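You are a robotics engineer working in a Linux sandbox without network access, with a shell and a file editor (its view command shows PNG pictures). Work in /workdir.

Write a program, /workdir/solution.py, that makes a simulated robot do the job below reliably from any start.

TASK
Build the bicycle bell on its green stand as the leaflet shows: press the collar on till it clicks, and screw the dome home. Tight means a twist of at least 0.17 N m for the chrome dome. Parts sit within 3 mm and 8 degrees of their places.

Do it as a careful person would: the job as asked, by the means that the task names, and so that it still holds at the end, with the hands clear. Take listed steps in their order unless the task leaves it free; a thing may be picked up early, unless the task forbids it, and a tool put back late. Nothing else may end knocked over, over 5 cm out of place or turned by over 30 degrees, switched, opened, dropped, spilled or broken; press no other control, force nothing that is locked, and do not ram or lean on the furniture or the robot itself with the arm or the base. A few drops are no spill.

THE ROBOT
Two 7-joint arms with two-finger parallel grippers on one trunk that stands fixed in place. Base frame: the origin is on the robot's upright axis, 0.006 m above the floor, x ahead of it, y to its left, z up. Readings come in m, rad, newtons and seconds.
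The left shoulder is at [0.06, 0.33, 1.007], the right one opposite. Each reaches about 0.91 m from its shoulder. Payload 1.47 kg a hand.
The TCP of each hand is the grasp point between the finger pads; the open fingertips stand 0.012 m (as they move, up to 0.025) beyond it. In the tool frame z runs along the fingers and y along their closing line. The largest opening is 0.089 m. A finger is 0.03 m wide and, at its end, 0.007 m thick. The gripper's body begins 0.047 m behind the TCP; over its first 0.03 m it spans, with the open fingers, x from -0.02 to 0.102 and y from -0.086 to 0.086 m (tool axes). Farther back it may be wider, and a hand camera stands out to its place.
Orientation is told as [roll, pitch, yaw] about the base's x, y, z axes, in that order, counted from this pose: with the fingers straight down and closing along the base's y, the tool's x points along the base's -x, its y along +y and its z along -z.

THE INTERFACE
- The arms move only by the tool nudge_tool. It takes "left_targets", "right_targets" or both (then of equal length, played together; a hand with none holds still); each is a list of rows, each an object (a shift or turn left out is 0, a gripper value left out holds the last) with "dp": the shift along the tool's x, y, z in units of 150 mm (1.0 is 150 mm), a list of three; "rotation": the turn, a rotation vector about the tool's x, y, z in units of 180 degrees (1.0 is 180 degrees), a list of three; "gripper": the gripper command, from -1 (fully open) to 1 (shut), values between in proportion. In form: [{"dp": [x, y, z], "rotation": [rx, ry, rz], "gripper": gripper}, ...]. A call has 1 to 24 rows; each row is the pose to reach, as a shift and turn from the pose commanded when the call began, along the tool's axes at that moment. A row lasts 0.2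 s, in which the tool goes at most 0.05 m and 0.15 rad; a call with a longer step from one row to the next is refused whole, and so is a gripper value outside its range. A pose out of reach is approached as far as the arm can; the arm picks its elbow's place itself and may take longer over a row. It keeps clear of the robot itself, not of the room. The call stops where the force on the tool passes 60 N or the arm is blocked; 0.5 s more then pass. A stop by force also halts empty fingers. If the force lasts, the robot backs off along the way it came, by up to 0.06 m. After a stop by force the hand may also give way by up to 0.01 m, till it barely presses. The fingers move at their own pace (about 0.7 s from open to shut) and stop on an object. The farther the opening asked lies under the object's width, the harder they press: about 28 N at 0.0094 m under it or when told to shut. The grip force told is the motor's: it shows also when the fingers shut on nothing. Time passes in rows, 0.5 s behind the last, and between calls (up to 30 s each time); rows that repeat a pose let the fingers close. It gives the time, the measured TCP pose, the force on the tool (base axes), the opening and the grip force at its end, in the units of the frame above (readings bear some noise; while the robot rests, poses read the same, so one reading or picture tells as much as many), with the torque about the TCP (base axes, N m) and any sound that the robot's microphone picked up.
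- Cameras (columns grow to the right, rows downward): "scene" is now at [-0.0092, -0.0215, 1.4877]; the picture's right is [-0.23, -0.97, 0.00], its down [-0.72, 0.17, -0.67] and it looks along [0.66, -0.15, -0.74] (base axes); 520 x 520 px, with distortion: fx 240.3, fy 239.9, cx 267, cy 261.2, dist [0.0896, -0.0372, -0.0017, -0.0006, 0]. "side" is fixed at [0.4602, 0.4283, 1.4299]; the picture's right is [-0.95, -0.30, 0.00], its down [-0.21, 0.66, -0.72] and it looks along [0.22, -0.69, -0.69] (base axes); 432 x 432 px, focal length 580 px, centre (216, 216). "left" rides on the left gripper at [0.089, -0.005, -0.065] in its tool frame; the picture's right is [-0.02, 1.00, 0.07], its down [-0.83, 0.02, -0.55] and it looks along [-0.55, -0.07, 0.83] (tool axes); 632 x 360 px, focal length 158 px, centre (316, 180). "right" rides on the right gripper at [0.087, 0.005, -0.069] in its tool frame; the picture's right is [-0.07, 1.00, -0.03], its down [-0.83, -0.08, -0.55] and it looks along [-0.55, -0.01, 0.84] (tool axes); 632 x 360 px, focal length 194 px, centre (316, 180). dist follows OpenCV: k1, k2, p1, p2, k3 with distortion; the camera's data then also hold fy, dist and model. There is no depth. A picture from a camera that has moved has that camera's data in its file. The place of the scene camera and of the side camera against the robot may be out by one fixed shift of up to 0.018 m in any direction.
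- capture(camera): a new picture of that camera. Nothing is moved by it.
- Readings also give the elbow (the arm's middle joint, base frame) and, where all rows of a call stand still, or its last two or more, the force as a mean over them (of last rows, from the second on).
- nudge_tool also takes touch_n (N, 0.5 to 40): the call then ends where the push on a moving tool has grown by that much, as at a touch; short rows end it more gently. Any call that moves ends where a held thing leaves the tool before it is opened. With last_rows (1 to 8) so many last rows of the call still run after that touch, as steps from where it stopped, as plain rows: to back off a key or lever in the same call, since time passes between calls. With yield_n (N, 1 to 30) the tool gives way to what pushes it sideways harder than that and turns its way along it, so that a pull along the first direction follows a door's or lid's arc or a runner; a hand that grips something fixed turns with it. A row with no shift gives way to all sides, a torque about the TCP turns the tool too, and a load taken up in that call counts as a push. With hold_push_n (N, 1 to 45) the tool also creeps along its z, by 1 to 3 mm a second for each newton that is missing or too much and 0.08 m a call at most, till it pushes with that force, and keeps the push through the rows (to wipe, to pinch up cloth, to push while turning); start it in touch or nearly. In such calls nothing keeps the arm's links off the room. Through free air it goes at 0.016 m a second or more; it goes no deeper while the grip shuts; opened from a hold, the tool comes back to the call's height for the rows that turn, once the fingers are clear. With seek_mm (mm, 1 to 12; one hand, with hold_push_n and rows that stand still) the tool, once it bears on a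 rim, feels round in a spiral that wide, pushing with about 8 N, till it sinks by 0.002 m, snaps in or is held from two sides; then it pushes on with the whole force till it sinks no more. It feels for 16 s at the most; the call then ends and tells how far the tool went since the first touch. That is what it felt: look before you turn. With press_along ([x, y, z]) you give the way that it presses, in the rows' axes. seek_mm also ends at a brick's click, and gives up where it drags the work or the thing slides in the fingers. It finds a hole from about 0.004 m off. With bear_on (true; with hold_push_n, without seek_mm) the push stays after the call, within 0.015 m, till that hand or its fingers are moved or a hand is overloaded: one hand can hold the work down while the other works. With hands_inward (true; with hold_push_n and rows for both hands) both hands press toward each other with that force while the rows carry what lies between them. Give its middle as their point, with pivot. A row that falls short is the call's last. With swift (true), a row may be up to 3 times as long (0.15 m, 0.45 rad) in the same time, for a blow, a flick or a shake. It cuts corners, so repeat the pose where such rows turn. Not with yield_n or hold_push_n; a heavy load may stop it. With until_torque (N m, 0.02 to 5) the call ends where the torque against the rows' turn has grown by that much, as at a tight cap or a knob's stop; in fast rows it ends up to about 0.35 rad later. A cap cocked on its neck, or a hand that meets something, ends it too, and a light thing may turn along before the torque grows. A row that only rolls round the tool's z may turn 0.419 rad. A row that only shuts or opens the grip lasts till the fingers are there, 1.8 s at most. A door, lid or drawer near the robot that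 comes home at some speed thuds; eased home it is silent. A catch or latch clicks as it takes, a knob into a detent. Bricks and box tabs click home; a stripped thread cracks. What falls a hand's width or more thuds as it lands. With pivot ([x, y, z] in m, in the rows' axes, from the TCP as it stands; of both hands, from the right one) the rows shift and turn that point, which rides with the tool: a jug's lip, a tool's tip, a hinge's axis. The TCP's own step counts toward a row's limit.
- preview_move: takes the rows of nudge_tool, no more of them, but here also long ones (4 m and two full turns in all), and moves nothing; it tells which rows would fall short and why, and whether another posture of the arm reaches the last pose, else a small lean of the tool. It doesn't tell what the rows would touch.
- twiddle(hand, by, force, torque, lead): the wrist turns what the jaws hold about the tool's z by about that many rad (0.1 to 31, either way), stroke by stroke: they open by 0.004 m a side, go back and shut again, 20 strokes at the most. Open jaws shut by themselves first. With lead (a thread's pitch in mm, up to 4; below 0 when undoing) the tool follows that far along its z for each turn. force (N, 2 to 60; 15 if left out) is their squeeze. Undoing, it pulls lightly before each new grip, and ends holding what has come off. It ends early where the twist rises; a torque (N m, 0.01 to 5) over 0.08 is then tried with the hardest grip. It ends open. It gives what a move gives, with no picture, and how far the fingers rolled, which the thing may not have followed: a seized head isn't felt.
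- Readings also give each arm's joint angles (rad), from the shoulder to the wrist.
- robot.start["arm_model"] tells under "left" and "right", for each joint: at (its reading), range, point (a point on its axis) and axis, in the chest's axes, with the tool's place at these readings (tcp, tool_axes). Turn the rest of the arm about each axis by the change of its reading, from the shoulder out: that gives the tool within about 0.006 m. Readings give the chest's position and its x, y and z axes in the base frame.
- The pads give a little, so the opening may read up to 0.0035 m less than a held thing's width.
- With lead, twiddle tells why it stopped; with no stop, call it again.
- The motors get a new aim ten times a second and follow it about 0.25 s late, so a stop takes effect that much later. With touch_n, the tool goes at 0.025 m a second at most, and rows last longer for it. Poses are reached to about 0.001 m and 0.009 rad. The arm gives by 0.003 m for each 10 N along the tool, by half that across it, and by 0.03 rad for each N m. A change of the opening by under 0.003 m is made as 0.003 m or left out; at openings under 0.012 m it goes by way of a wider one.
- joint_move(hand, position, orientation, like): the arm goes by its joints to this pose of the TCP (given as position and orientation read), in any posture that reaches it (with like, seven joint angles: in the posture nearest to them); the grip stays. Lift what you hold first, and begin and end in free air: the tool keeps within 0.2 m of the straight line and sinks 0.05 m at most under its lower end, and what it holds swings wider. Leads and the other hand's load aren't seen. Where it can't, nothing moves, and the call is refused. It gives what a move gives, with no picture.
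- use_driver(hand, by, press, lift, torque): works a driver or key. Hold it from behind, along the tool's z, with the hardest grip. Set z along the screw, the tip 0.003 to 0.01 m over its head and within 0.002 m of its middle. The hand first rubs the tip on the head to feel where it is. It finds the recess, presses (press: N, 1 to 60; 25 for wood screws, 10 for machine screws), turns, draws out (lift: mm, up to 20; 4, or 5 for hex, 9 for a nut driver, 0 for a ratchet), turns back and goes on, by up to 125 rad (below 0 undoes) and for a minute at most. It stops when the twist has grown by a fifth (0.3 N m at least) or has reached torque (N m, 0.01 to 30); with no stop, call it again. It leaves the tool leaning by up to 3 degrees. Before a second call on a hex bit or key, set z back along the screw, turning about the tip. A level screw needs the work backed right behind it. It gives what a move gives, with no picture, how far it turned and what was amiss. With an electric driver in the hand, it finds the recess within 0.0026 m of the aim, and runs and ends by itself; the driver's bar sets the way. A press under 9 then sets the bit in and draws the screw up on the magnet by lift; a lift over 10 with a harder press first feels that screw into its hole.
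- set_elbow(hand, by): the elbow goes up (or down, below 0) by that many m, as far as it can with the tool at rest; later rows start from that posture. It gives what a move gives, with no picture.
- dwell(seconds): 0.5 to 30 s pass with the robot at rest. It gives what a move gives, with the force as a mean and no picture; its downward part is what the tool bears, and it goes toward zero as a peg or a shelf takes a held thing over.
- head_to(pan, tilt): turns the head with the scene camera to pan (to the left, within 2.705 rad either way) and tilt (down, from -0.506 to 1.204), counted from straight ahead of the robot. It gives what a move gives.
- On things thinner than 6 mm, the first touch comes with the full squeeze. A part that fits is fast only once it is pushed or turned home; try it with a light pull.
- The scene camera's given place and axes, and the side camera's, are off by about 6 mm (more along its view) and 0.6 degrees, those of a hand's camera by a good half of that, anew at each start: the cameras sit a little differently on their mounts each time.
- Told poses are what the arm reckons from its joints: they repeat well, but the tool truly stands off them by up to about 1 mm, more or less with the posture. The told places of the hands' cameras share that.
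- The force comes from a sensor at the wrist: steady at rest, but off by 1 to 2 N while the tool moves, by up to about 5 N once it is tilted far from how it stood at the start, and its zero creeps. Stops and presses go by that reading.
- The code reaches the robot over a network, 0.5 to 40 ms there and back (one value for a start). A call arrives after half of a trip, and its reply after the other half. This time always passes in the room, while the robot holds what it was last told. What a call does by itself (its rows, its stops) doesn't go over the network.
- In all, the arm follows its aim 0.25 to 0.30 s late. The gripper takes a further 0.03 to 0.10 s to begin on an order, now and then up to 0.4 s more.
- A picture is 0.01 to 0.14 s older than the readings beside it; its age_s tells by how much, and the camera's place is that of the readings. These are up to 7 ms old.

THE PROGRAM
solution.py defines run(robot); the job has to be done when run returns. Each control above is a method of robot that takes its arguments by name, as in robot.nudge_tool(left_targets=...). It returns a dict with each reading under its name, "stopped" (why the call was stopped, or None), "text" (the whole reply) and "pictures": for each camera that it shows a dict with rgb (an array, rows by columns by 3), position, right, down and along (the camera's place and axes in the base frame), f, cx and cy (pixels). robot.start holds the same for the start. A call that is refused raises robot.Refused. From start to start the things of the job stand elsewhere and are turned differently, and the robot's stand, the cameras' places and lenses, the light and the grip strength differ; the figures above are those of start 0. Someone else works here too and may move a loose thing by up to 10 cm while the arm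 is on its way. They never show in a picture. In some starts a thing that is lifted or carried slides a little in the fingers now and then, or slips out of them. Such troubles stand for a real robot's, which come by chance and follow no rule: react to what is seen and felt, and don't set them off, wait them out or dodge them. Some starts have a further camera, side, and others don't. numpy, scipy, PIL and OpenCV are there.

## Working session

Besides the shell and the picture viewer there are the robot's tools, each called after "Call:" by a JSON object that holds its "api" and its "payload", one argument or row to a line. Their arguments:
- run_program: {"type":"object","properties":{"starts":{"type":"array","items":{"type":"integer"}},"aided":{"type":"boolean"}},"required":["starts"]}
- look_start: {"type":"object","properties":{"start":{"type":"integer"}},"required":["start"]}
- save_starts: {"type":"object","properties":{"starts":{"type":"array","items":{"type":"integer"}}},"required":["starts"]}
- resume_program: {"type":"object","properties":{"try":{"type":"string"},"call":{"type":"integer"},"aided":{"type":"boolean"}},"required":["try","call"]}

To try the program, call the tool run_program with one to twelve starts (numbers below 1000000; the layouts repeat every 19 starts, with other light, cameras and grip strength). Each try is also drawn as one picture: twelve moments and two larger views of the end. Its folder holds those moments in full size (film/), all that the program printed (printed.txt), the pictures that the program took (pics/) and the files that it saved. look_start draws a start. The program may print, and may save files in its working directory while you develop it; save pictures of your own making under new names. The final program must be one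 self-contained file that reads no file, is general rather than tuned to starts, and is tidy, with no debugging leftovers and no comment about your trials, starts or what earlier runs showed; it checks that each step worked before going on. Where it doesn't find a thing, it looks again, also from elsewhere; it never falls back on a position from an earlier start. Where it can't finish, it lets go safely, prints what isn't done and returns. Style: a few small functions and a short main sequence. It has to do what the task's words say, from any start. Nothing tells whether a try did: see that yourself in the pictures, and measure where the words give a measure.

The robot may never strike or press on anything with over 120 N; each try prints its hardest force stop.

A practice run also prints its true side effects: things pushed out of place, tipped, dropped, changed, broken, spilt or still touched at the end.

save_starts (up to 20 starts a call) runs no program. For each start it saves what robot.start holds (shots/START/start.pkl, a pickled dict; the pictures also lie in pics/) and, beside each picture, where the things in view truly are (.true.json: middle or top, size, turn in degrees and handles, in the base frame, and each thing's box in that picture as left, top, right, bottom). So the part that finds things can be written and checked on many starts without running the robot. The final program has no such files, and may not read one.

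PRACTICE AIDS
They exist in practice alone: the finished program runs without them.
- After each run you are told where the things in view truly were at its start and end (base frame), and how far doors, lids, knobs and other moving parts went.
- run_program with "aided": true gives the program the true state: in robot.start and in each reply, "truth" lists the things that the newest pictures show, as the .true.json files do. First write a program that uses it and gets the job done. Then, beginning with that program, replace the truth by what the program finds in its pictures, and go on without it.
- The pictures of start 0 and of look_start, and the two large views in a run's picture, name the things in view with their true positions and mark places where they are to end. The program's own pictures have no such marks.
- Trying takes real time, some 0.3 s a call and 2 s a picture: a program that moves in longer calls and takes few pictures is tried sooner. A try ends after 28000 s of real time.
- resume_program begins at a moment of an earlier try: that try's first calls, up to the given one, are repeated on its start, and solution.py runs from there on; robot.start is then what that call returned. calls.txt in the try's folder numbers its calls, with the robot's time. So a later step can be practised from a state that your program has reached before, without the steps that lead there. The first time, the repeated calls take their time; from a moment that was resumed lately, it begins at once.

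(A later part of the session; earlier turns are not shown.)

```bash
cd /workdir && cat src/f_find.py
```

```text
# ---------------------------------------------------------------- finding the stand

def blur(image, sigma):
    return cv2.GaussianBlur(np.asarray(image, np.float32), (0, 0), sigma)


def peaks(scores, count, apart):
    """The indices of the highest peaks."""
    tops = np.argwhere(scores == maximum_filter(scores, apart))
    return sorted(map(tuple, tops), key=lambda top: -scores[top])[:count]


def green_patches(views):
    """The places in the work space where the pictures agree on a green patch of the stand's size."""
    points = np.array([plane((400, 900, 8), (-500, 500, 8), z) for z in range(700, 840, 10)])
    green = -np.ma.stack([view.tints_at(points)[..., 1] for view in views]).clip(-0.2, 0.05).mean(0).filled(0)
    scores = np.array([blur(layer, 3) - 1.5 * blur(layer, 8) for layer in green])
    return [points[top] for top in peaks(scores, 6, (9, 11, 11))]


def fit_kit(hands, views, pose, size, errors, reaches):
    """Fits the stand's pose, the kit's size and the errors of the hands. Gives the agreement and these."""
    stand, board = stand_shape(size), board_shape(size)
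    layers = [(view, *layer) for view in views for layer in ((stand, ()), (board, [(stand, pose)]))]
    pads = [(view, pad_shape(view.opening), None) for view in views[::2]]

    def changed(change):
        return pose @ shift(*change[:3]) @ turn(z=change[3] * DEG), size * (1 + change[4]), errors + change[5:]

    def place(change):
        new_pose, new_size, new_errors = changed(change)
        for hand, error in zip(hands, np.split(new_errors, 2)):
            hand.set_errors(error[:6], error[6:])
        grown = new_pose @ np.diag([new_size / size] * 3 + [1])
        return [grown] * len(layers) + [view.tool @ DOWN for view, _, _ in pads]

    change = fit(layers + pads, place, [10, 10, 10, 8, 0.05] + [3, 3, 5, 0.3, 0.3, 0.3, 0.3, 0.3, 0.3] * 2, reaches)
    shares = [view.agreement(shape, pose, screens) for (view, shape, screens), pose in zip(layers, place(change))]
    return np.mean(shares), *changed(change)


def spot_stand(hands, views):
    """The stand's pose, the kit's size and the errors of the hands, roughly; None if it is not in the pictures."""
    for point in green_patches(views):
        facing = np.arctan2(point[1], point[0]) - np.pi / 2
        poses = [shift(*point + z * UP) @ turn(z=facing + skew * DEG) for z in (-8, 12) for skew in (-10, 0, 10)]
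        fits = [fit_kit(hands, views, pose, 1.0, np.zeros(18), (10, 8, 8, 6, 5, 4, 3, 2)) for pose in poses]
        agreement, *best = max(fits, key=lambda found: found[0])
        if agreement > 0.45:
            return best
    return None


def find_stand(bench):
    """Looks over the table from on high, from new places until the stand shows."""
    for ahead, inward in ((80, (30, 230)), (20, (0, 130)), (-40, (60, 200))):
        views = []
        for hand, side in zip(bench.hands, (1, -1)):
            for way in inward:
                hand.glide(shift(*at(hand.home) + (ahead, -side * way, 0)) @ turn(y=-35 * DEG) @ turn(z=np.pi) @ DOWN)
                views.append(hand.look())
            hand.glide(hand.home)
        if found := spot_stand(bench.hands, views):
            return fit_kit(bench.hands, views, *found, (2,))[1:], views
    raise Trouble("the green stand is not to be seen")


def measure_kit(bench):
    """Looks at the stand from all round, which also tells how the cameras sit on the hands."""
    bench.park()
    (pose, size, errors), overview = find_stand(bench)
    bench.set_kit(pose, size)
    sights = [(hand, bench.viewpoint(hand, apply(pose, (0, 0, RIM + 10)), distance, roll, pitch))
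              for hand in bench.hands
              for roll, distance, pitch in ((-2.3, 190, 0), (-1.5, 110, -20), (-0.7, 190, 20), (0, 115, 0),
                                            (0.7, 190, -20), (1.5, 130, 15), (2.3, 115, -10))]
    views = [view for hand, sight in sights for view in bench.look_from(hand, sight)]
    agreement, pose, size, _ = fit_kit(bench.hands, views or overview, pose, size, errors, (8, 6, 5, 4, 3, 2, 2, 2))
    say('kit', agreement, at(pose), at(pose) - at(bench.pose), size, len(views), _)  #dev
    if agreement < 0.55 or len(views) < 9:
        raise Trouble("the stand cannot be measured")
    bench.set_kit(pose, size)
    learn_backdrops(bench, overview + views)


def learn_backdrops(bench, views):
    """Notes how the board, the table and the bell's steel floor look to each camera."""
    def usual_tint(hand, area):
        tints = np.ma.vstack([view.tints_at(apply(bench.pose, bench.size * area)) for view in views if view.hand is hand])
        return np.median(tints.data[tints[..., 0].filled(GLARE) < GLARE], axis=0)

    areas = [plane((-200, 200, 12), (-90, 80, 12), 0), plane((245, 420, 8), (-100, 90, 8), -BOARD_THICKNESS),
             plane((-16, 16, 2), (-16, 16, 2), FLOOR)]
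    for hand in bench.hands:
        hand.backdrops = [usual_tint(hand, area) for area in areas]
        hand.bell = apply(bench.pose, bench.size * circle(36, FLOOR))


# ---------------------------------------------------------------- finding the parts

def likeness(view, name):
    """For each pixel, the chance that it shows such a part."""
    def density(mean, spread):
        return np.exp(-0.5 * (((view.tints - mean) / spread) ** 2).sum(2)) / np.prod(spread)

    if name not in view.likeness:
        board, table, steel = view.hand.backdrops
        grey = board + (0, 0.8, 0.8) * (steel - board)
        parts = {other: density(grey + mean, spread) for other, (mean, spread) in LOOKS.items()
                 if {name, other} != {"cog", "dome"}}
        bell = cv2.fillConvexPoly(np.zeros(view.rgb.shape[:2]), view.pixels(view.hand.bell).astype(np.int32), 1)
        backdrop = sum(weight * density(mean - (0.15, 0, 0), (0.35, 0.035, 0.045))
                       for mean, weight in ((board, 1), (table, 1), (steel, bell * (name != "dome"))))
        view.likeness[name] = blur(parts[name] / (0.8 * parts[name] + 0.2 * sum(parts.values()) + backdrop + 0.3), 0.8)
    return view.likeness[name]


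def colour_cover(views, part, poses):
    """For each pose, how far the pictures have the part's colour where it would be."""
    points = part.flesh @ poses[:, :3, :3].transpose(0, 2, 1) + poses[:, None, :3, 3]
    return np.mean([sample(likeness(view, part.name), view.pixels(points)).mean(1) for view in views], axis=0)


def likely_spots(bench, views, part):
    """The places on the bench that look most like the part."""
    points = bench.ground.points + 6 * UP
    seen = [view.shows(points.reshape(-1, 3), bench.things(part)[1:]).reshape(points.shape[:2]) for view in views]
    chances = [sample(likeness(view, part.name), view.pixels(points)) for view in views]
    chance = np.sum(np.multiply(seen, chances), axis=0) / (np.sum(seen, axis=0) + 0.5)
    if norm(part.middle() - apply(bench.pose, RIM * UP)) > 80:
        chance[points[..., 2] > at(bench.pose)[2] + 10] *= 0.15
    width = {"dome": 7, "lever": 3, "spinner": 3}.get(part.name, 1.7)
    x, y, _ = np.moveaxis(apply(inv(bench.board_pose), points), 2, 0)
    scores = (blur(chance, width) - blur(chance, 3 * width)) * (x > bench.next_edge - 8) * (y > -130) * (y < 112)
    for shape, pose in bench.things(part)[3:]:
        near = norm(points - apply(pose, shape.middle), axis=2) < shape.radius + 15
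        scores[near] *= shape.distances(apply(inv(pose), points[near] - 4 * UP)) > 4
    for spot in part.false_spots:
        scores *= norm(points - spot, axis=2) > 15
    for place in [part.pose, *bench.pegs(part)]:
        scores *= 1 + np.exp(-norm((points - at(place))[..., :2], axis=2) / 40)
    return [points[top] for top in peaks(scores, 4, 15)]


def climb(bench, views, part, spot, tipping, count):
    """Resting poses near the spot in which the part covers its own colour, the best first."""
    skin = part.shape.sparse - part.shape.middle
    skin = skin[skin[:, 2] < skin[:, 2].min() + 1] if tipping < 0.5 else skin

    def settle(turns, middles):
        points = skin @ turns.transpose(0, 2, 1) + middles[:, None]
        heights = middles[:, 2] + (bench.ground.under(points) - points[..., 2]).max(1)
        poses = np.tile(np.eye(4), (count, 1, 1))
        poses[:, :3, :3] = turns
        poses[:, :3, 3] = np.c_[middles[:, :2], heights] - turns @ part.shape.middle
        return poses, colour_cover(views, part, poses) - 0.004 * heights

    def spin(angle):
        return Rotation.from_rotvec(CHANCE.normal(0, angle, (count, 3)) * (tipping, tipping, 1)).as_matrix()

    poses, scores = settle(spin(2), spot + CHANCE.normal(0, 4, (count, 3)))
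    for step in np.geomspace(1, 0.08, 90):
        middles = poses[:, :3, :3] @ part.shape.middle + poses[:, :3, 3] + CHANCE.normal(0, 5 * step, (count, 3))
        new_poses, new_scores = settle(spin(0.5 * step) @ poses[:, :3, :3], middles)
        better = new_scores > scores
        poses[better], scores[better] = new_poses[better], new_scores[better]
    return poses[np.argsort(-scores)]


def lowest_pose(bench, part, spot):
    """How a part that is put down upright on the spot comes to rest: it may lean on a board's edge."""
    poses = [shift(*spot) @ turn(*tilt * DEG) @ shift(*-part.shape.middle) for tilt in box(*[range(-24, 25, 3)] * 2, (0,))]
    skins = [apply(pose, part.shape.sparse) for pose in poses]
    rises = [np.max(bench.ground.under(skin) - skin[:, 2]) for skin in skins]
    return shift(z=min(rises)) @ poses[np.argmin(rises)]


def distinct(part, poses, count):
    """The first poses that differ from each other."""
    kept = []
    for pose in poses:
        if len(kept) < count and all(np.trace((inv(other) @ pose @ same)[:3, :3]) < 2.9
                                     for other in kept for same in part.twins):
            kept.append(pose)
    return kept


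def match(views, part, pose, screens):
    """How well the pictures show the part at this pose (0 to 1). Chrome mirrors the board, so its edges are faint."""
    edges = np.mean([view.agreement(part.shape, pose, screens) for view in views])
    return edges * np.sqrt(colour_cover(views, part, pose[None])[0]) * (1.3 if part.name == "dome" else 1)


def recognise(bench, views, part, spot):
    """How well the part is seen near the spot, and its pose."""
    screens = bench.things(part)[1:]

    def standing(pose):
        pose = fit_pose(views, part.shape, pose, [2, 2, 0.1, 0.001, 0.001, 10], screens=screens)
        return 1.15 * match(views, part, pose, screens), pose

    def lying(pose):
        for reaches in ((5, 4, 3, 2), (3, 2, 2)):
            skin = apply(pose, part.shape.sparse)
            pose = shift(z=-max(0, np.min(skin[:, 2] - bench.ground.under(skin)))) @ pose
            pose = fit_pose(views, part.shape, pose, [2, 2, 0.2, 5, 5, 10], reaches, screens)
        return match(views, part, pose, screens), pose

    def free(pose):
        inside = [shape.distances(apply(inv(place) @ pose, part.flesh)) < -0.5 for shape, place in bench.things(part)]
        return np.any(inside, axis=0).mean() < 0.5

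    upright = [place for place in [bench.seat(part), *bench.pegs(part)] if norm(at(place) - spot) < 22]
    upright += list(climb(bench, views, part, spot, 0, 30)[:6:2])
    tipped = distinct(part, climb(bench, views, part, spot, 0.1, 40), 2)
    if part.name == "dome":
        middle = apply(tipped[0], part.shape.middle)
        tipped = [lowest_pose(bench, part, middle + offset) for offset in box((-6, 0, 6), (-6, 0, 6), (0,))]
        tipped += [shift(*at(pose)[:2], bench.ground.under(at(pose))) @ part.flip for pose in tipped]
    else:
        tipped += distinct(part, climb(bench, views, part, spot, 1, 200), 10)
    if not part.lost:
        tipped.append(part.pose)
    found = [(quality * free(pose), pose) for quality, pose in [*map(standing, upright), *map(lying, tipped)]]
    quality, pose = max(found, key=lambda one: one[0])
    # The collar looks alike both ways up, so it is taken to lie as it last did.
    turned_over = part.name == "collar" and pose[:3, 2] @ (part.pose[:3, 2] + 0.3 * UP) < 0
    return quality, pose @ part.flip if turned_over else pose


def next_edge(bench, views):
    """Where the neighbouring board ends, to the left of the kit."""
    local = plane((-330, bench.size * BOARD_X[0] - 10, 1), (-70, 70, 4), 0)
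    unlike = [abs(view.tints_at(apply(bench.board_pose, local)) - view.hand.backdrops[0]).sum(2) for view in views]
    profile = np.ma.median(np.ma.vstack(unlike), axis=0).filled(0)
    return local[0, 2 + np.argmax(profile[4:] - profile[:-4]), 0]


def search(bench, views, part):
    """Looks through pictures of the bench for a part whose place is not known."""
    found = [(0.2, part.pose)]
    for rank, spot in enumerate(likely_spots(bench, views, part)):
        square = spot + box((-8, 0, 8), (-8, 0, 8), (0,))
        clear = [view for view in views if view.shows(square, [(bench.stand, bench.pose)]).sum() > 5]
        if clear and found[-1][0] < 0.45:
            quality, pose = recognise(bench, clear, part, spot)
            found.append((quality * 0.8 ** rank, pose))
    quality, part.pose = max(found, key=lambda one: one[0])
    part.lost = quality <= 0.2
    say('search', part.name, np.array([one[0] for one in found[1:]]), check(part))  #dev


def track_stand(bench, views):
    """Keeps up with the stand, which is loose, and with what is fitted on it. Tells how far it has gone."""
    screens = bench.things()[3:] + [(hand.load.shape, hand.pose @ hand.grip) for hand in bench.hands if hand.load]

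    def rated(pose, *reaches):
        spread = np.array([1, 1, 0.001, 0.0001, 0.0001, 1]) * max(reaches, default=1)
        pose = fit_pose(views, bench.stand, pose, spread, (*reaches, 4, 3, 2, 2), screens)
        return np.mean([view.agreement(bench.stand, pose, screens) for view in views]), pose

    found = [rated(bench.pose)]
    if found[0][0] < 0.38:
        found += [rated(shift(*(point - at(bench.pose))[:2]) @ bench.pose @ turn(z=skew * DEG), 10, 8, 8, 6, 5)
                  for point in [at(bench.pose), *green_patches(views)[:2]] for skew in range(-45, 46, 15)]
    agreement, pose = max(found, key=lambda one: one[0])
    way = at(pose) - at(bench.pose)
    say(' stand', agreement, len(found), way[:2], heading(inv(bench.pose) @ pose) / DEG)  #dev
    if agreement < 0.3:
        raise Trouble("the stand is not where it was")
    if len(views) == 1:
        pose = shift(*-way / 2) @ pose
    for part in bench.parts:
        if part.fitted:
            part.pose = pose @ inv(bench.pose) @ part.pose
    bench.pose = pose
    bench.ground = Ground(bench)
    return norm(way)


def survey_bench(bench, distance):
    """Pictures of the whole bench, with the places of the stand and the boards brought up to date."""
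    right, middle, left = (bench.inspect(apply(bench.board_pose, (x, -20, 0)), distance, 2) for x in (210, 0, -190))
    views = right + middle + left
    track_stand(bench, middle)
    bench.board_pose = fit_pose(views, board_shape(bench.size), bench.board_pose, [3, 3, 0.001, 0.0001, 0.0001, 1],
                                (8, 6, 4, 3, 2), bench.things()[2:])
    bench.set_next_edge(next_edge(bench, left))
    say('edge', next_edge(bench, left), at(inv(bench.pose) @ bench.board_pose), heading(inv(bench.pose) @ bench.board_pose) / DEG)  #dev
    return views


def survey_bell(bench, distance):
    """Pictures of the bell and the stand's foot from all round."""
    views = bench.inspect(apply(bench.pose, RIM * UP), distance - 90, 4)
    track_stand(bench, views)
    return views


def confirm(bench, part, last_pose):
    """Takes a close look where the part seems to be, and tells whether it is there."""
    quality, pose = recognise(bench, bench.inspect(part.middle()), part, part.middle())
    say('confirm', part.name, quality, check(part, pose))  #dev
    part.false_spots.append(part.middle())
    part.pose, part.lost = (pose, False) if quality > 0.27 else (last_pose, True)
    return not part.lost


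def locate(bench, part):
    """Finds the part's pose; if it is not where it was, searches the bench from new places."""
    last_pose, part.false_spots = part.pose, []
    if not part.lost and confirm(bench, part, last_pose):
        return
    surveys = [survey_bench, survey_bell][::1 if norm(at(last_pose) - apply(bench.pose, RIM * UP)) > 80 else -1]
    for distance, survey in itertools.product((220, 190, 270), surveys):
        views = survey(bench, distance)
        for _ in range(3):
            for other in sorted(bench.parts, key=lambda other: -other.shape.radius):
                if other.lost and (other is part or survey is survey_bench):
                    search(bench, views, other)
            if part.lost:
                break
            if confirm(bench, part, last_pose):
                return
    raise Trouble(f"the {part.name} is not to be seen")
```

```bash
cd /workdir && cat src/g_grasp.py
```

```text
# ---------------------------------------------------------------- planning a grasp

RELEASE, STROKE = 5.0, np.pi / 2
TILTS, ANGLES = np.arange(-30, 61, 6) * DEG, np.arange(0, 360, 3) * DEG


@dataclasses.dataclass
class Plan:
    """The hand takes a part at the pick pose and lets it go at the put pose: on its seat, or else on the board."""
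    hand: Hand
    pick: np.ndarray
    opening: float
    width: float
    grip: np.ndarray
    put: np.ndarray
    fits: bool


def by_cost(choices):
    return sorted(choices, key=lambda choice: choice[0])


def refined(choices, refine):
    """Takes choices that come cheapest first, and yields in that order the dearer ones that refine makes of them."""
    waiting = []
    for choice in choices:
        while waiting and waiting[0][0] <= choice[0]:
            yield waiting.pop(0)
        waiting = by_cost([*waiting, *refine(*choice)])
    yield from waiting


def hand_room(things, pose, opening):
    """The room about a hand at this pose and on its way down to it."""
    room = 4.0
    for height in (0, 4, 10, 18, 28):
        if room > 0:
            room = gap(hand_shape(round(opening)), above(pose, height), things, room)
    return room


def pick_room(bench, hand, part, pose, width):
    """The room about a hand that takes the part at this pose, and the opening to come with."""
    corners = apply(pose, box((-15, 15), (-width / 2 - 3, width / 2 + 3), (fingertip(width),)))
    failed = any(norm(at(miss)) < 4 and norm(turn_of(miss)) < 10 * DEG for miss in inv(pose) @ np.array(
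        [np.eye(4), *part.failed_picks]))
    if (failed or not hand.reaches(pose, 4) or not hand.reaches(above(pose, 30), 2)
            or np.any(corners[:, 2] < bench.ground.under(corners[:, None] + circle(3, 0, sides=4)).min(1))):
        return 0, width
    room, choices = gap(hand_shape(round(width)), pose, bench.things(part), 4), [(0, width)]
    for opening in width + np.array([14, 9, 5]):
        if room > 0.3 and choices[-1][0] < 0.8 * room:
            choices.append((min(room, hand_room(bench.things(), pose, opening)), opening))
    return max(choices)


def tool_on(frame, width, offset, tilt):
    """The pose of a tool with its fingertips on a hold, set off along the pads and tilted camera side up."""
    return frame @ DOWN @ turn(y=tilt) @ shift(offset, 0, 2 - fingertip(width))


def fitting_grips(bench, part):
    """The ways to hold the part on its seat, the best first: (cost, hand, width, grip, the tool's pose)."""
    things, seat = bench.things(part), bench.seat(part)
    strokes = [about(at(seat), turn(z=-share * STROKE)) for share in ((0, 0.5, 1) if part.name == "dome" else (0,))]

    def tried(cost, frame, width, offset, tilt):
        for hand, twin, flip in itertools.product(bench.hands, part.twins[:max(1, part.symmetry // 2)], (0, np.pi)):
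            grip = inv(tool_on(frame @ turn(z=flip), width, offset, tilt * DEG))
            sweep = strokes @ seat @ twin @ inv(grip)
            if hand.reaches(above(sweep[0], part.entry + 8), 2) and all(hand.reaches(pose, 3) for pose in sweep):
                room = min(hand_room(things, above(pose, part.slack), opening)
                           for pose in sweep for opening in (width, width + RELEASE))
                if room > 0.3:
                    yield cost + 1 / room - 0.25, hand, width, grip, sweep[0]

    holds = enumerate(part.holds[:2 if part.name == "spinner" else 1])
    return refined(by_cost((2 * rank + 0.02 * offset ** 2 + 0.4 * abs(tilt), *hold, offset, tilt) for rank, hold in holds
                           for offset in (0, -5, 5, 9) for tilt in range(-12, 25, 6)), tried)


def direct_plans(bench, part):
    """The plans that take the part straight to its seat, the best first."""
    def tried(cost, hand, width, grip, put):
        for pick in part.pose @ part.twins @ inv(grip):
            if lean(pick @ DOWN) < 45 * DEG:
                room, opening = pick_room(bench, hand, part, pick, width)
                if room > 0.4:
                    roll = abs(hand.wrist(pick)[1] - hand.wrist(put)[1])
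                    yield (cost + 2 / room - 0.5 + 0.2 * roll + 3 * lean(pick @ DOWN) ** 2,
                           Plan(hand, pick, opening, width, grip, put, True))

    if min(map(lean, part.pose @ part.twins)) < 50 * DEG:
        for _, plan in refined(fitting_grips(bench, part), tried):
            yield plan


def spot_room(bench, part, point):
    """How far a place is from anything that rises over it."""
    ring = np.vstack([point + circle(radius, 4) for radius in range(2, 37, 3)])
    taken = [shape.distances(apply(inv(pose), ring)) < 3 for shape, pose in bench.things(part)]
    return norm(ring - point, axis=1)[np.any([bench.ground.under(ring) > ring[:, 2], *taken], axis=0)].min(initial=36)


def stretch_to(hands, point):
    """How far the nearest of these arms stretches to get at a place from above."""
    return min(hand.wrist(shift(*point + 50 * UP) @ DOWN)[0] for hand in hands)


def free_spots(bench, part, hands):
    """Places on the board that these hands reach from above; first come the roomy ones, far from its edges."""
    choices = []
    for x, y in itertools.product(range(-190, 191, 20), (-84, -72, -55, -35, -15, 0, 15)):
        point = apply(bench.board_pose, (bench.size * x, bench.size * y, 0))
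        if stretch_to(hands, point) < FULL_STRETCH - 25 and (room := spot_room(bench, part, point)) > 14:
            choices.append((0.4 * max(0, -50 - y, abs(x) - 160) + 0.04 * norm(point - part.middle()) - room, point))
    return [point for _, point in by_cost(choices)]


def can_stand_up(bench, part, pose):
    """Tells whether a hand could lean in along the bore of a tipped part, as it must to stand it up."""
    tool = (shift(*apply(pose, part.shape.middle) + 15 * UP) @ turn(z=np.arctan2(pose[1, 2], pose[0, 2]))
            @ tool_on(np.eye(4), 40, 12, TILTS[-1]))
    swerves = [about(at(pose), turn(z=angle * DEG)) @ tool for angle in (-12, 0, 12)]
    return (any(all(hand.reaches(tool, 15) for tool in swerves) for hand in bench.hands)
            and all(gap(hand_shape(70), shift(z=-8) @ tool, bench.things(part)) > 1 for tool in swerves))


def can_fit(bench, part, pose, grips):
    """Tells whether one of these grips could take the part, once it has settled upright from this pose."""
    pose = shift(*at(pose)[:2], bench.ground.under(at(pose))) @ turn(z=heading(pose))
    return any(pick_room(bench, hand, part, pick, width)[0] > 0.8 and hand.reaches(pick, 12)
               for _, hand, width, grip, _ in grips for pick in pose @ part.twins[:part.symmetry] @ inv(grip))


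def resting_places(bench, part):
    """The free spots for the part, and the best grips for fitting it from there."""
    grips = list(itertools.islice(fitting_grips(bench, part), 8))
    return free_spots(bench, part, {grip[1] for grip in grips} or bench.hands), grips


def resting_puts(bench, hand, part, grip, width, tilt, spots, grips):
    """The poses at which a tool with this tilt can set the part down on one of the spots, fit to be taken again."""
    things, tool = bench.things(part), DOWN @ turn(y=tilt)
    body = hand_shape(round(width)).sparse
    body = body[body[:, 0] < 60]  # The camera may hang over the table's edge.
    lowest = min(apply(tool @ grip, part.shape.sparse)[:, 2].min(), apply(tool, body)[:, 2].min() - 1)
    tool = shift(*-apply(tool @ grip, part.shape.middle)[:2], -lowest) @ tool
    poses = [(rank, shift(*spot) @ turn(z=heading(bench.board_pose) + yaw * DEG) @ tool)
             for rank, spot in enumerate(spots) for yaw in range(0, 360, 15)]
    for _, pose in by_cost((rank + 4 * abs(hand.wrist(pose)[1]), pose) for rank, pose in poses
                           if hand.reaches(pose, 6) and hand.reaches(above(pose, 40), 2)):
        rest = pose @ grip
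        if (np.ptp(bench.ground.under(apply(rest, part.shape.sparse))) < 1
                and gap(part.shape, rest, things[:1] + things[2:]) > 8
                and gap(hand_shape(round(width + 30)), above(pose, 6), things) > 5
                and hand_room(things, pose, width + RELEASE + 3) > 0.4
                and (can_fit(bench, part, rest, grips) if lean(rest) < 65 * DEG else can_stand_up(bench, part, rest))):
            yield pose


def level_holds(part):
    """The holds that lie about level: (frame, width, slope, the part's pose once narrow jaws have squared it)."""
    for (frame, width), twin, flip in itertools.product(part.holds, part.twins, (0, np.pi)):
        hold = part.pose @ twin @ frame @ turn(z=flip)
        slope = np.arcsin(hold[2, 1].clip(-1, 1))
        level = shift(*at(hold)) @ turn(z=np.arctan2(-hold[0, 1], hold[1, 1]))
        if abs(slope) > 38 * DEG or flip and part.symmetry == ROUND and frame[2, 2] > 0.5:
            continue
        if width < 20:
            yield level, width, slope, level @ turn(x=-slope) @ inv(level) @ part.pose @ twin
        else:
            yield level @ turn(x=slope), width, slope, part.pose @ twin


def depths(points):
    """How far the lowest of the points is under the origin, after each of the turns about y."""
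    return (np.outer(np.sin(ANGLES), points[:, 0]) - np.outer(np.cos(ANGLES), points[:, 2])).max(1)


def settling_costs(part, pose):
    """For each of the turns about y, how badly the part would lie once it is let go; least if it ends upright."""
    heights = depths(apply(pose, part.shape.sparse) - apply(pose, part.flesh.mean(0)))
    starts = rests = np.arange(len(ANGLES))
    for _ in range(40):
        rests = rests + np.argmin([heights.take(rests + step, mode="wrap") for step in (-1, 0, 1)], axis=0) - 1
    leans = np.array([lean(turn(y=angle) @ pose) for angle in ANGLES]).take(rests, mode="wrap")
    return maximum_filter((20 + 15 * leans) * (leans > 27 * DEG), 7, mode="wrap") + ((rests - starts) / 6) ** 2


def interim_grips(part):
    """The ways to take the part and turn it, the best first: (pick pose, width, grip, the tilt for letting go)."""
    # The dome does not rest on its side, so it has to be turned over in one swing.
    swing = np.arange(-72, 61, 6) * DEG if part.name == "dome" else TILTS
    tilts, offsets, ends = np.meshgrid(TILTS, np.arange(-12, 13, 3), swing)
    steps, choices = ((ends - tilts) / ANGLES[1]).round().astype(int), []
    for frame, width, slope, pose in level_holds(part):
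        local = inv(frame) @ pose
        fall = 3 + 15 * abs(np.sin(ends)) - offsets * np.sin(ends) - depths(apply(local, part.shape.sparse))[steps]
        costs = (settling_costs(part, local)[steps] + (fall.clip(0) / 5) ** 2 + 4 * tilts ** 2 + 2 * ends ** 2
                 + abs(offsets / 8) ** 3 + 6 * abs(slope))
        choices += [(costs[n].min(), frame, width, offsets[n][0], tilts[n][0], pose, swing[costs[n].argmin()])
                    for n in np.ndindex(costs.shape[:2])]
    for _, frame, width, offset, tilt, pose, end in by_cost(choices):
        pick = tool_on(frame, width, offset, tilt)
        yield pick, width, inv(pick) @ pose, end


def interim_plans(bench, part, least):
    """Plans with at least this room that set the part down where it is easier to take, the best first."""
    places = resting_places(bench, part)
    hands = sorted(bench.hands, key=lambda hand: norm(hand.shoulder - part.middle()))
    for pick, width, grip, tilt in interim_grips(part):
        for hand in hands:
            room, opening = pick_room(bench, hand, part, pick, width)
            if room > least and gap(hand_shape(round(width + 2)), np.eye(4), [(part.shape, grip)]) > 0.3:
                for put in itertools.islice(resting_puts(bench, hand, part, grip, width, tilt, *places), 3):
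                    yield Plan(hand, pick, opening, width, grip, put, False)


def choose_plan(bench, part):
    """The best plan that the arm can carry out, or None."""
    plans = itertools.chain(itertools.islice(direct_plans(bench, part), 8),
                            interim_plans(bench, part, 0.8), interim_plans(bench, part, 0.1))
    for plan in itertools.islice(plans, 60):
        hand, height = plan.hand, at(bench.pose)[2] + 130
        bench.park(but=hand)
        if hand.can_follow(hand.raised(plan.pick, height), plan.pick, hand.raised(plan.pick, height),
                           hand.raised(plan.put, height), plan.put):
            say('plan', part.name, hand.side, 'FIT' if plan.fits else 'interim', 'w', plan.width, plan.opening, 'tilt', np.arcsin([plan.pick[2, 0], plan.put[2, 0]]).round(3) // DEG, 'ends', round(lean(plan.put @ plan.grip) / DEG), 'at', at(inv(bench.pose) @ plan.put @ plan.grip).round(), 'yaw', round(heading(inv(bench.pose) @ plan.put) / DEG), 'grip', at(plan.grip).round(), 'room', pick_room(bench, hand, part, plan.pick, plan.width)[0])  #dev
            return plan
    return None


def push_ways(bench, part):
    """The level shifts along which the part can slide, first those that end where it is easiest to take."""
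    bottom, choices = apply(part.pose, part.shape.sparse)[:, 2].min(), []
    for direction in circle(1, 0)[1:] @ bench.pose[:3, :3].T:
        for length in range(4, 70, 4):
            if gap(part.shape, shift(*length * direction + UP) @ part.pose, bench.things(part)) < -0.5:
                break
            end = np.append(part.middle()[:2], bottom) + length * direction
            brink = max(0, abs(apply(inv(bench.board_pose), end)[1]) - 70)
            strain = max(0, stretch_to(bench.hands, end) - FULL_STRETCH + 25)
            if length % 12 == 8 and brink < 55:
                choices.append((0.05 * length + 0.3 * (brink + strain) - spot_room(bench, part, end), length * direction))
    return [way for _, way in by_cost(choices)]


def push_starts(part, way):
    """The poses from which shut fingers meet the part squarely, if they go this way; the most upright first."""
    frame = shift(*part.middle()) @ turn(z=np.arctan2(way[1], way[0]))
    skin = apply(inv(frame) @ part.pose, part.shape.sparse)
    heights = {skin[:, 2].min() + 1.2, max(skin[:, 2].min() + 1.2, skin[:, 2].max() - 7)}
    for roll, pitch, face in sorted(box(range(-72, 73, 18), range(-30, 31, 15), range(0, 360, 90)) * DEG,
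                                    key=lambda angles: norm(angles[:2])):
        slant = turn(y=pitch) @ turn(x=roll)
        corners = apply(turn(z=face) @ DOWN, box((-15, 15), (-7, 7), (fingertip(0),)))
        edge = apply(slant, corners[corners[:, 0] > 0])
        lowest = edge[edge[:, 2] < edge[:, 2].min() + 0.1].mean(0)
        for height, aside in itertools.product(sorted(heights), (0, -5, 5, -10, 10)):
            back = np.min(skin[:, 0] - (skin[:, 2] - height).clip(0) * np.tan(pitch)) - 3
            pose = shift(*(back, aside, height) - lowest) @ slant @ turn(z=face) @ DOWN
            *contacts, behind = apply(inv(pose), [(0, -1, height + 2), (0, 1, height + 2), (-900, 0, height + 2)])
            if jaw_shape(0).hides(np.array(contacts), behind).all():
                yield frame @ pose


def choose_push(bench, part):
    """A hand, and the start and the end of a stroke with which it pushes the part out of a tight place."""
    def free(*poses):
        return all(gap(hand_shape(0), pose, bench.things(part), 1) > 0.6 for pose in poses)

    for way in push_ways(bench, part)[:40]:
        for start, hand in itertools.product(push_starts(part, way), bench.hands):
            end = shift(*way + 3 * unit(way)) @ start
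            stations = [start @ shift(z=-60), start, end, end @ shift(z=-60)]
            if (all(hand.reaches(pose, 4) for pose in stations) and free(start, end)
                    and all(free(*hand.line(*leg, 6)) for leg in itertools.pairwise(stations))):
                return hand, start, end
    for other in bench.parts:
        other.lost, other.failed_picks = not other.fitted, []
    raise Trouble(f"the {part.name} cannot be taken where it lies")
```

```bash
cd /workdir && cat src/h_build.py dev_wrap.py; cat lg.sh
```

```text
# ---------------------------------------------------------------- handling the parts

PROUD, TIGHT, SHORT_STROKE = 4.5, 0.25, 24 * DEG


def grasp(bench, part, plan):
    """Closes the jaws on the part, after a last look from just over it."""
    hand = plan.hand
    bench.set_jaws(hand, plan.opening)
    bench.move(hand, above(plan.pick, 30))
    view, screens = hand.look(), bench.things(part)[1:]
    pose = fit_pose([view], part.shape, part.pose, [2, 2, 0.01, 0.001, 0.001, 3], screens=screens)
    in_sight = view.shows(apply(pose, part.flesh), screens).mean() > 0.5
    say(' hover', match([view], part, pose, screens), in_sight, at(pose) - at(part.pose))  #dev
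    if in_sight and (match([view], part, pose, screens) < 0.15 or norm(at(pose) - at(part.pose)) > 2.5):
        raise Trouble(f"the {part.name} is no longer where it was")
    part.failed_picks.append(plan.pick)
    if hand.lower(plan.pick, (16, 10, 6, 3, 0)) > 2:
        say(' stopped', at(hand.pose) - at(plan.pick), hand.force, hand.free_force, hand.wrist(plan.pick), hand.reply[hand.side + "_joint angles"])  #dev
        raise Trouble(f"the fingers did not get down to the {part.name}")
    hand.close_on(plan.width)


def lift(part, plan):
    """Lifts the part, and feels on the way that nothing heavy comes along."""
    hand = plan.hand
    hand.load, hand.width, hand.grip = part, plan.width, inv(hand.pose) @ plan.pick @ plan.grip
    hand.grip[1, 3] = plan.grip[1, 3]
    part.failed_picks.pop()
    start = hand.pose
    if not hand.feel(above(start, 3), 9) or hand.force[2] < hand.free_force[2] - 2.5:
        say(' caught', hand.force, hand.free_force)  #dev
        hand.play([start] * 3)
        hand.unload().failed_picks.append(plan.pick)
        raise Trouble(f"the {part.name} is caught")
    say(' lifted', hand.opening, hand.force - hand.free_force)  #dev
    hand.glide(above(start, 30), step=6)


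def let_go(hand, spare=RELEASE):
    if hand.load:
        hand.unload()
    hand.set_jaws(hand.opening + spare)
    hand.glide(above(hand.pose, 25), step=6)


def set_down(bench, hand, put):
    bench.move(hand, above(put, 15))
    height = hand.lower(put, (6, 2, -0.5))
    say(' set down', height, hand.force)  #dev
    let_go(hand, RELEASE + 3)


def push_clear(bench, part):
    """Pushes a part that no grip gets at to a place with more room."""
    hand, start, end = choose_push(bench, part)
    say('push', part.name, hand.side, at(inv(bench.pose) @ end) - at(inv(bench.pose) @ start), lean(start @ DOWN) / DEG)  #dev
    bench.set_jaws(hand, 0)
    bench.move(hand, start @ shift(z=-60))
    hand.glide(start @ shift(z=-20))
    if all(hand.feel(start @ shift(z=-back)) for back in (12, 6, 3, 0)):
        hand.feel(end)
        part.pose, part.failed_picks = shift(*at(hand.pose) - at(start) - 3 * unit(at(end) - at(start))) @ part.pose, []
    hand.glide(hand.pose @ shift(z=-60), step=6)


def check_grip(hand, view):
    """Sees how the part sits between the pads, where it may have slid."""
    def rated(slide, weight):
        def place(change):
            return [view.tool @ about(fingertip(hand.opening) * UP, nudge(slide + change)) @ hand.grip]

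        spread = [0.5, 0.3, 0.5, 0.5, 2, 0.5] if weight == 1 else [1, 0.5, 1.5, 0.5, 6, 0.5]
        pose = place(fit([(view, hand.load.shape, ())], place, spread, (4, 3, 2, 2)))[0]
        return weight * view.agreement(hand.load.shape, pose), pose

    found = [rated(np.zeros(6), 1)] + [rated(np.array([d / 2, 0, d, 0, 0, 0]), 0.75) for d in (-4, -2, 0, 2, 4)]
    say(' in hand', np.array([one[0] for one in found]), at(inv(view.tool) @ max(found, key=lambda one: one[0])[1]) - at(hand.grip))  #dev
    hand.grip = inv(view.tool) @ max(found, key=lambda one: one[0])[1]
    say('  held', check(hand.load, hand.pose @ hand.grip))  #dev


def insert(bench, hand, put):
    """Lines the held part up with its pin and slides it down; feels for the pin if it does not go."""
    part = hand.load
    bench.move(hand, bench.clear_over(hand, above(put, part.entry + 8)))
    hand.play(hand.line(hand.pose, above(put, part.entry + 5), 4), touch_n=4)
    view = hand.look()
    if track_stand(bench, [view]) > 3:
        raise Trouble("the stand has been moved")
    check_grip(hand, view)
    goal = shift(*at(bench.seat(part)) - at(put @ hand.grip)) @ put
    stages = (part.entry + 3, part.entry + 1, *np.arange(part.entry - 3, part.slack + 1, -5), part.slack - 1)
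    if hand.lower(goal, stages) > PROUD:
        say(' blocked', at(hand.pose) - at(goal), hand.force)  #dev
        hand.play([hand.pose] * 3, hold_push_n=6, seek_mm=4, press_along=hand.down())
    say(' lowered', at(hand.pose) - at(goal), hand.force)  #dev
    if at(hand.pose)[2] - at(goal)[2] > PROUD:
        raise Trouble(f"the {part.name} does not go down its pin")
    let_go(hand)


def swivel(hand, put):
    """Turns a part that is held on its pin."""
    hand.play(hand.line(hand.pose, put, 1) + [put] * 2, touch_n=6)
    let_go(hand)


def on_pin(bench, part, proud=PROUD, askew=180):
    """Tells whether the part is in its place, though maybe so much too high and so many degrees askew."""
    errors = inv(bench.seat(part)) @ part.pose @ part.twins
    return any(norm(at(error)[:2]) < 1.8 and abs(at(error)[2]) < proud and lean(error) < 6.5 * DEG
               and (part.symmetry == ROUND or abs(heading(error)) < askew * DEG) for error in errors)


def seated(bench, part):
    return on_pin(bench, part, 2, 5)


def review(bench, hand, part):
    """Looks at the bell and notes how this part sits, and whether the ones that can swivel have stayed."""
    views = bench.inspect(apply(bench.seat(part), part.shape.middle), hands=[hand])
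    track_stand(bench, views)
    for other in bench.parts[:1 if part.name == "dome" else 6]:
        if other.fitted and other.symmetry != ROUND:
            other.pose = fit_pose(views, other.shape, other.pose, [0.3, 0.3, 0.01, 0.001, 0.001, 5],
                                  screens=bench.things(other)[2:])
            other.fitted = seated(bench, other)
            say('  ', other.name, at(inv(bench.seat(other)) @ other.pose), heading(inv(bench.seat(other)) @ other.pose) / DEG)  #dev
        elif other.fitted:
            other.pose = bench.seat(other)
    screens = bench.things(part)[2:]
    poses = [fit_pose(views, part.shape, bench.seat(part) @ shift(z=height), [1, 1, 1, 2, 2, 6], screens=screens)
             for height in np.arange(0, part.entry + 2, 3)]
    qualities = [match(views, part, pose, screens) * 0.93 ** rank for rank, pose in enumerate(poses)]
    part.pose, part.lost = poses[np.argmax(qualities)], max(qualities) < 0.2
    say('review', part.name, np.array(qualities), at(inv(bench.seat(part)) @ part.pose), heading(inv(bench.seat(part)) @ part.pose) / DEG, check(part))  #dev
    if part.lost:
        raise Trouble(f"the {part.name} is not on its pin")


# ---------------------------------------------------------------- the collar and the dome

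def tool_at_seat(bench, part):
    """The hand that best gets at the part on its seat, the width it holds and its pose there."""
    for _, hand, width, _, put in fitting_grips(bench, part):
        return hand, width, put
    raise Trouble(f"no hand gets at the {part.name}")


def press_collar(bench, collar):
    """Presses on the collar with the fingertips, on both sides of the post, until it clicks."""
    (hand, _, goal), opening = tool_at_seat(bench, collar), 5.2 * bench.size + 2.6
    goal[:3, 3] = apply(bench.seat(collar), (0, 0, COLLAR * bench.size)) - fingertip(opening) * goal[:3, 2]
    bench.set_jaws(hand, opening)
    bench.move(hand, above(goal, 20))
    height = hand.lower(goal, (14, 10, 7, 4, -2))
    say(' touch', height, hand.opening, lean(goal @ DOWN) / DEG)  #dev
    for force in range(5, 46, 5):
        hand.press(force, yield_n=2)
        collar.loose = "snap" not in hand.reply.get("heard", "")
        if not collar.loose:
            break
    say(' pressed', force, collar.loose, at(hand.pose) - at(goal))  #dev
    hand.press(1, yield_n=1.5)
    let_go(hand, 8)
    review(bench, hand, collar)
    if collar.loose and height < 1:
        collar.pose = collar.pose @ collar.flip
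        raise Trouble("the collar went down without a click, as it does when it is upside down")


def run_down(hand, start, width, axis):
    """Turns the dome stroke by stroke until it bears. Ends with open jaws about it, ready for a new stroke."""
    for _ in range(24):
        hand.close_on(width)
        free = hand.play([shift(z=-1.5) @ about(axis, turn(z=-angle)) @ start
                          for angle in np.linspace(0, STROKE, 14)[1:]], until_torque=0.06)
        say(' stroke', at(hand.pose)[2], hand.force, hand.torque[2] * 1000, heading(hand.pose @ inv(start)) / DEG)  #dev
        start = shift(z=at(hand.pose)[2] - at(start)[2]) @ start
        hand.set_jaws(width + 8)
        hand.glide(above(start, 1.5))
        hand.feel(start)
        if not free:
            return
    raise Trouble("the dome does not draw down")


def bearing_poses(bench, hand, turner):
    """The poses at which shut fingers bear on the stand's foot, those farthest from the turning hand first."""
    sweep = [(hand_shape(round(turner.opening)), about(at(bench.pose), turn(z=-angle)) @ turner.pose)
             for angle in np.linspace(0, SHORT_STROKE, 3)]
    outward, choices = np.arctan2(*(at(bench.pose) - hand.shoulder)[1::-1]), []
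    for x, swing, tilt, roll in itertools.product((-32, 0, 32), range(-45, 46, 15), (56, 62, 68, 74), (-80, -60, 60, 80)):
        tool = turn(z=outward + swing * DEG) @ turn(y=-tilt * DEG) @ turn(z=(180 + roll) * DEG) @ DOWN
        corner = min(apply(tool, box((-15, 15), (-7, 7), (fingertip(0),))), key=lambda point: point[2])
        pose = shift(*apply(bench.pose, bench.size * np.array([x, -26, FOOT])) - corner) @ tool
        if (hand.reaches(pose, 10) and gap(hand_shape(0), pose, bench.things()[:2]) > 10
                and gap(hand_shape(0), shift(z=4) @ pose, bench.things()[2:]) > 2):
            choices.append((-gap(hand_shape(0), pose, sweep, 60), pose))
            choices[-1] += ((x, swing, tilt, roll),)  #dev
    say(' bearing', [(round(-choice[0]), choice[2]) for choice in by_cost(choices)[:4]])  #dev
    return [choice[1] for choice in by_cost(choices)]


@contextlib.contextmanager
def holding_stand(bench, hand, turner):
    """Has the free hand hold the stand down, which would else turn with the dome."""
    hand.set_jaws(0)
    for pose in bearing_poses(bench, hand, turner)[:12]:
        over = shift(z=4) @ pose
        route = bench.route(hand, over @ shift(z=-90))
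        if route and hand.can_follow(*route, over, pose):
            break
    else:
        raise Trouble("no hand gets at the stand's foot")
    hand.glide(*route, over @ shift(z=-30))
    try:
        if not hand.feel(over, 6) or hand.feel(shift(z=-6) @ pose):
            raise Trouble("the fingers did not come to bear on the stand's foot")
        hand.press(15, bear_on=True)
        say(' bears', at(hand.pose) - at(pose), hand.force, hand.opening, turn_of(inv(pose) @ hand.pose) / DEG)  #dev
        yield
    finally:
        hand.press(1)
        say(' eased', at(hand.pose) - at(pose), hand.force, hand.opening, turn_of(inv(pose) @ hand.pose) / DEG)  #dev
        hand.glide(shift(z=5) @ hand.pose)
        say(' up', at(hand.pose) - at(pose), hand.force)  #dev
        hand.glide(route[-1], step=10)
        hand.glide(*route[::-1], hand.home)


def tighten(hand, width, axis):
    """Twists the dome on by ever smaller steps; tells whether the twist felt at the wrist has come up to tight."""
    start = hand.pose
    for _ in range(3):
        slack, twist, turned = hand.twist(axis), 0, 0
        hand.close_on(width)
        while twist < TIGHT and turned < SHORT_STROKE:
            step = np.interp(twist, (0, TIGHT), (1.5, 0.5)) * DEG
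            hand.play([about(axis, turn(z=-step * share)) @ hand.pose for share in (0.5, 1, 1)])
            twist, turned = hand.twist(axis) - slack, turned + step
            say(' twist', twist * 1000, hand.force, heading(hand.pose @ inv(start)) / DEG, at(hand.pose) - axis)  #dev
        hand.set_jaws(width + 8)
        if twist >= TIGHT:
            return True
        hand.glide(start)
    return False


def screw_dome(bench, dome):
    (hand, width, start), axis = tool_at_seat(bench, dome), at(bench.pose)
    start = shift(z=at(dome.pose)[2] - at(bench.seat(dome))[2]) @ start
    bench.set_jaws(hand, width + 10)
    bench.move(hand, above(start, 25))
    if hand.lower(start, (12, 4, 0)) > 2:
        raise Trouble("the fingers did not get down to the dome")
    run_down(hand, start, width, axis)
    with holding_stand(bench, next(other for other in bench.hands if other is not hand), hand):
        dome.loose = not tighten(hand, width, axis)
    let_go(hand, 0)
    review(bench, hand, dome)


# ---------------------------------------------------------------- the job

def fit_part(bench, part):
    """One go at a part: it either ends fitted or lies better for the next go."""
    locate(bench, part)
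    if not (on_pin(bench, part) if part.loose else seated(bench, part)):
        if not (plan := choose_plan(bench, part)):
            return push_clear(bench, part)
        grasp(bench, part, plan)
        if plan.fits and on_pin(bench, part, 2):
            swivel(plan.hand, plan.put)
        elif plan.fits:
            lift(part, plan)
            insert(bench, plan.hand, plan.put)
        else:
            lift(part, plan)
            return set_down(bench, plan.hand, plan.put)
        review(bench, plan.hand, part)
    if part.loose and on_pin(bench, part):
        {"collar": press_collar, "dome": screw_dome}[part.name](bench, part)
    part.fitted = seated(bench, part) and not part.loose


def put_away(bench, hand):
    """Sets a held part down on a free place of the board."""
    track_stand(bench, bench.inspect(apply(bench.pose, RIM * UP), 170, 2))
    tilt = np.arctan2(hand.pose[2, 0], -hand.pose[2, 2])
    puts = resting_puts(bench, hand, hand.load, hand.grip, hand.width, tilt, *resting_places(bench, hand.load))
    set_down(bench, hand, next(puts, hand.load.pose @ inv(hand.grip)))


def unfold_arms(bench):
    for hand in bench.hands:
        hand.unfold()


def clear_hands(bench):
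    """Lets go safely, backs off and takes both hands home."""
    for hand in bench.hands:
        hand.rest()
        if not hand.load and hand.opening > 1 and hand.reply[hand.side + "_gripper_force"] > 5:
            hand.set_jaws(hand.opening + RELEASE)
        if bench.room(hand, hand.pose) < CLEAR:
            hand.play(hand.line(hand.pose, above(hand.pose, 30), 4), touch_n=10)
        if hand.load:
            put_away(bench, hand)
    bench.park()
    unfold_arms(bench)


def attempt(step, bench, *arguments):
    """Runs a step, and tells whether it went without trouble."""
    try:
        step(bench, *arguments)
    except (Trouble, bench.robot.Refused) as trouble:
        print("Trouble:", trouble)
        return False
    return True


def run(robot):
    bench = Bench(robot)
    attempt(unfold_arms, bench)
    measured = any(attempt(measure_kit, bench) for _ in range(3))
    while measured and (part := next((part for part in bench.parts if not part.fitted), None)) and part.goes < 16:
        part.goes += 1
        if not attempt(fit_part, bench, part):
            any(attempt(clear_hands, bench) for _ in range(3))
    any(attempt(clear_hands, bench) for _ in range(3))
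    missing = [part.name for part in bench.parts if not part.fitted]
    print("Not done: " + ", ".join(missing) if missing else "The bell is built.")


# ---- development wrapper
import pickle, traceback, sys
np.set_printoptions(precision=2, suppress=True, linewidth=200)
LOG = []
DEV = {"calls": 0, "truth": {}, "bench": None}
class Spy:
    def __init__(s, robot):
        s._r = robot; s.start = robot.start; s.Refused = robot.Refused; s.note(robot.start)
    def note(s, r):
        if r.get("truth"):
            names = {t["name"] for t in r["truth"]}
            for n in names:
                new = [t for t in r["truth"] if t["name"] == n]
                if len(new) >= len(DEV["truth"].get(n, [])): DEV["truth"][n] = new
        DEV["last"] = r
    def __getattr__(s, name):
        def call(**kw):
            DEV["calls"] += 1
            r = getattr(s._r, name)(**kw); s.note(r)
            extra = {k: v for k, v in r.items() if k not in s.start and k not in ("truth", "pictures", "text", "stopped") and "mean" not in k and "joints allow" not in k and "stopped in" not in k}
            if name != "capture" and "every row" not in r["text"] and (extra or r.get("stopped")): print("   #%d" % DEV["calls"], name, (r.get("stopped") or "")[:90], str(extra)[:400], [np.round(r.get(k + "_joint angles", []), 1) for k in ("left", "right") if k + "_targets" in kw and "short" in str(extra) + str(r.get("stopped"))] or "")
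            return r
        return call
def say(*a): print("#%d" % DEV["calls"], *[round(float(x), 2) if isinstance(x, (float, np.floating)) else x for x in a])
NAMES={'lever':'thumb lever','spring':'lever spring','cog':'cog','spinner':'spinner','ring':'striker ring','collar':'collar','dome':'chrome dome'}
def check(part, pose=None):
    pose = part.pose if pose is None else pose
    if pose is None: return "none"
    s = "%s lean %.0f" % (apply(inv(DEV["bench"].board_pose), at(pose)).round(1), lean(pose) / DEG)
    T = DEV["truth"].get(NAMES[part.name]); m = apply(pose, part.shape.middle)
    if not T: return s
    t = min(T, key=lambda t: norm(1000 * np.array(t["centre"]) - m))
    return s + " | true d %s tilt %s" % ((1000 * np.array(t["centre"]) - m).round(1), t["tilt"])
_look = Hand.look
def look(self):
    v = _look(self); b = DEV["bench"]; r = DEV["last"]
    pic = dict(r["pictures"][self.side]); pic["rgb"] = cv2.imencode(".png", pic["rgb"])[1]
    v.n = len(LOG)
    LOG.append(dict(call=DEV["calls"], tag="/".join(f.name for f in traceback.extract_stack()[-6:-1]), side=self.side, pic=pic, w=self.opening, truth=r.get("truth"),
                    stand=b.pose, board=b.board_pose, size=b.size, parts=[None if p.lost else p.pose for p in b.parts], fitted=[p.fitted for p in b.parts], edge=b.next_edge, joints=self.reply[self.side + "_joint angles"], load=b.parts.index(self.load) if self.load else None, grip=self.grip,
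                    told_mount=self.told_mount, errors=[(h.mount_error, h.arm_error) for h in b.hands]))
    return v
Hand.look = look
_init = Bench.__init__
def init(self, robot): DEV["bench"] = self; _init(self, robot)
Bench.__init__ = init
_run = run
def run(robot):
    import io; out = sys.stdout; sys.stdout = buf = io.StringIO()
    try: _run(Spy(robot))
    except Exception: traceback.print_exc(file=sys.stdout)
    finally:
        sys.stdout = out; text = buf.getvalue(); open("full.txt", "w").write(text)
        print("\n".join(l[:200] for l in text.splitlines() if any(w in l for w in ("Trouble", "Error", "Not done", "built")))[-500:])
        b = DEV["bench"]
        pickle.dump(dict(views=LOG, start=dict(b.robot.start), truth=DEV["truth"], errors=[(h.mount_error, h.arm_error) for h in b.hands], stand=b.pose, board=b.board_pose, size=b.size), open("log.pkl", "wb"))
#!/bin/bash
# lg.sh RUN START [from to]
awk -v a=${3:-0} -v b=${4:-99999} '{n=$1; sub("#","",n); if (n+0>=a && n+0<=b || n+0==0) print}' /workdir/runs/$(printf %03d $1)_start$2/full.txt | sed -E "s/ +/ /g; s/\[ /[/g; s/hand would fall short': 'row [0-9, ]*//; s/\(1 is at the shoulder\)//; s/; another posture.*//; s/stopped in row ([0-9]+) \((left|right) hand\)/row \1/; s/the force on the tool changed by as much as was asked; the/touch/" | cut -c1-${W:-210}
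```

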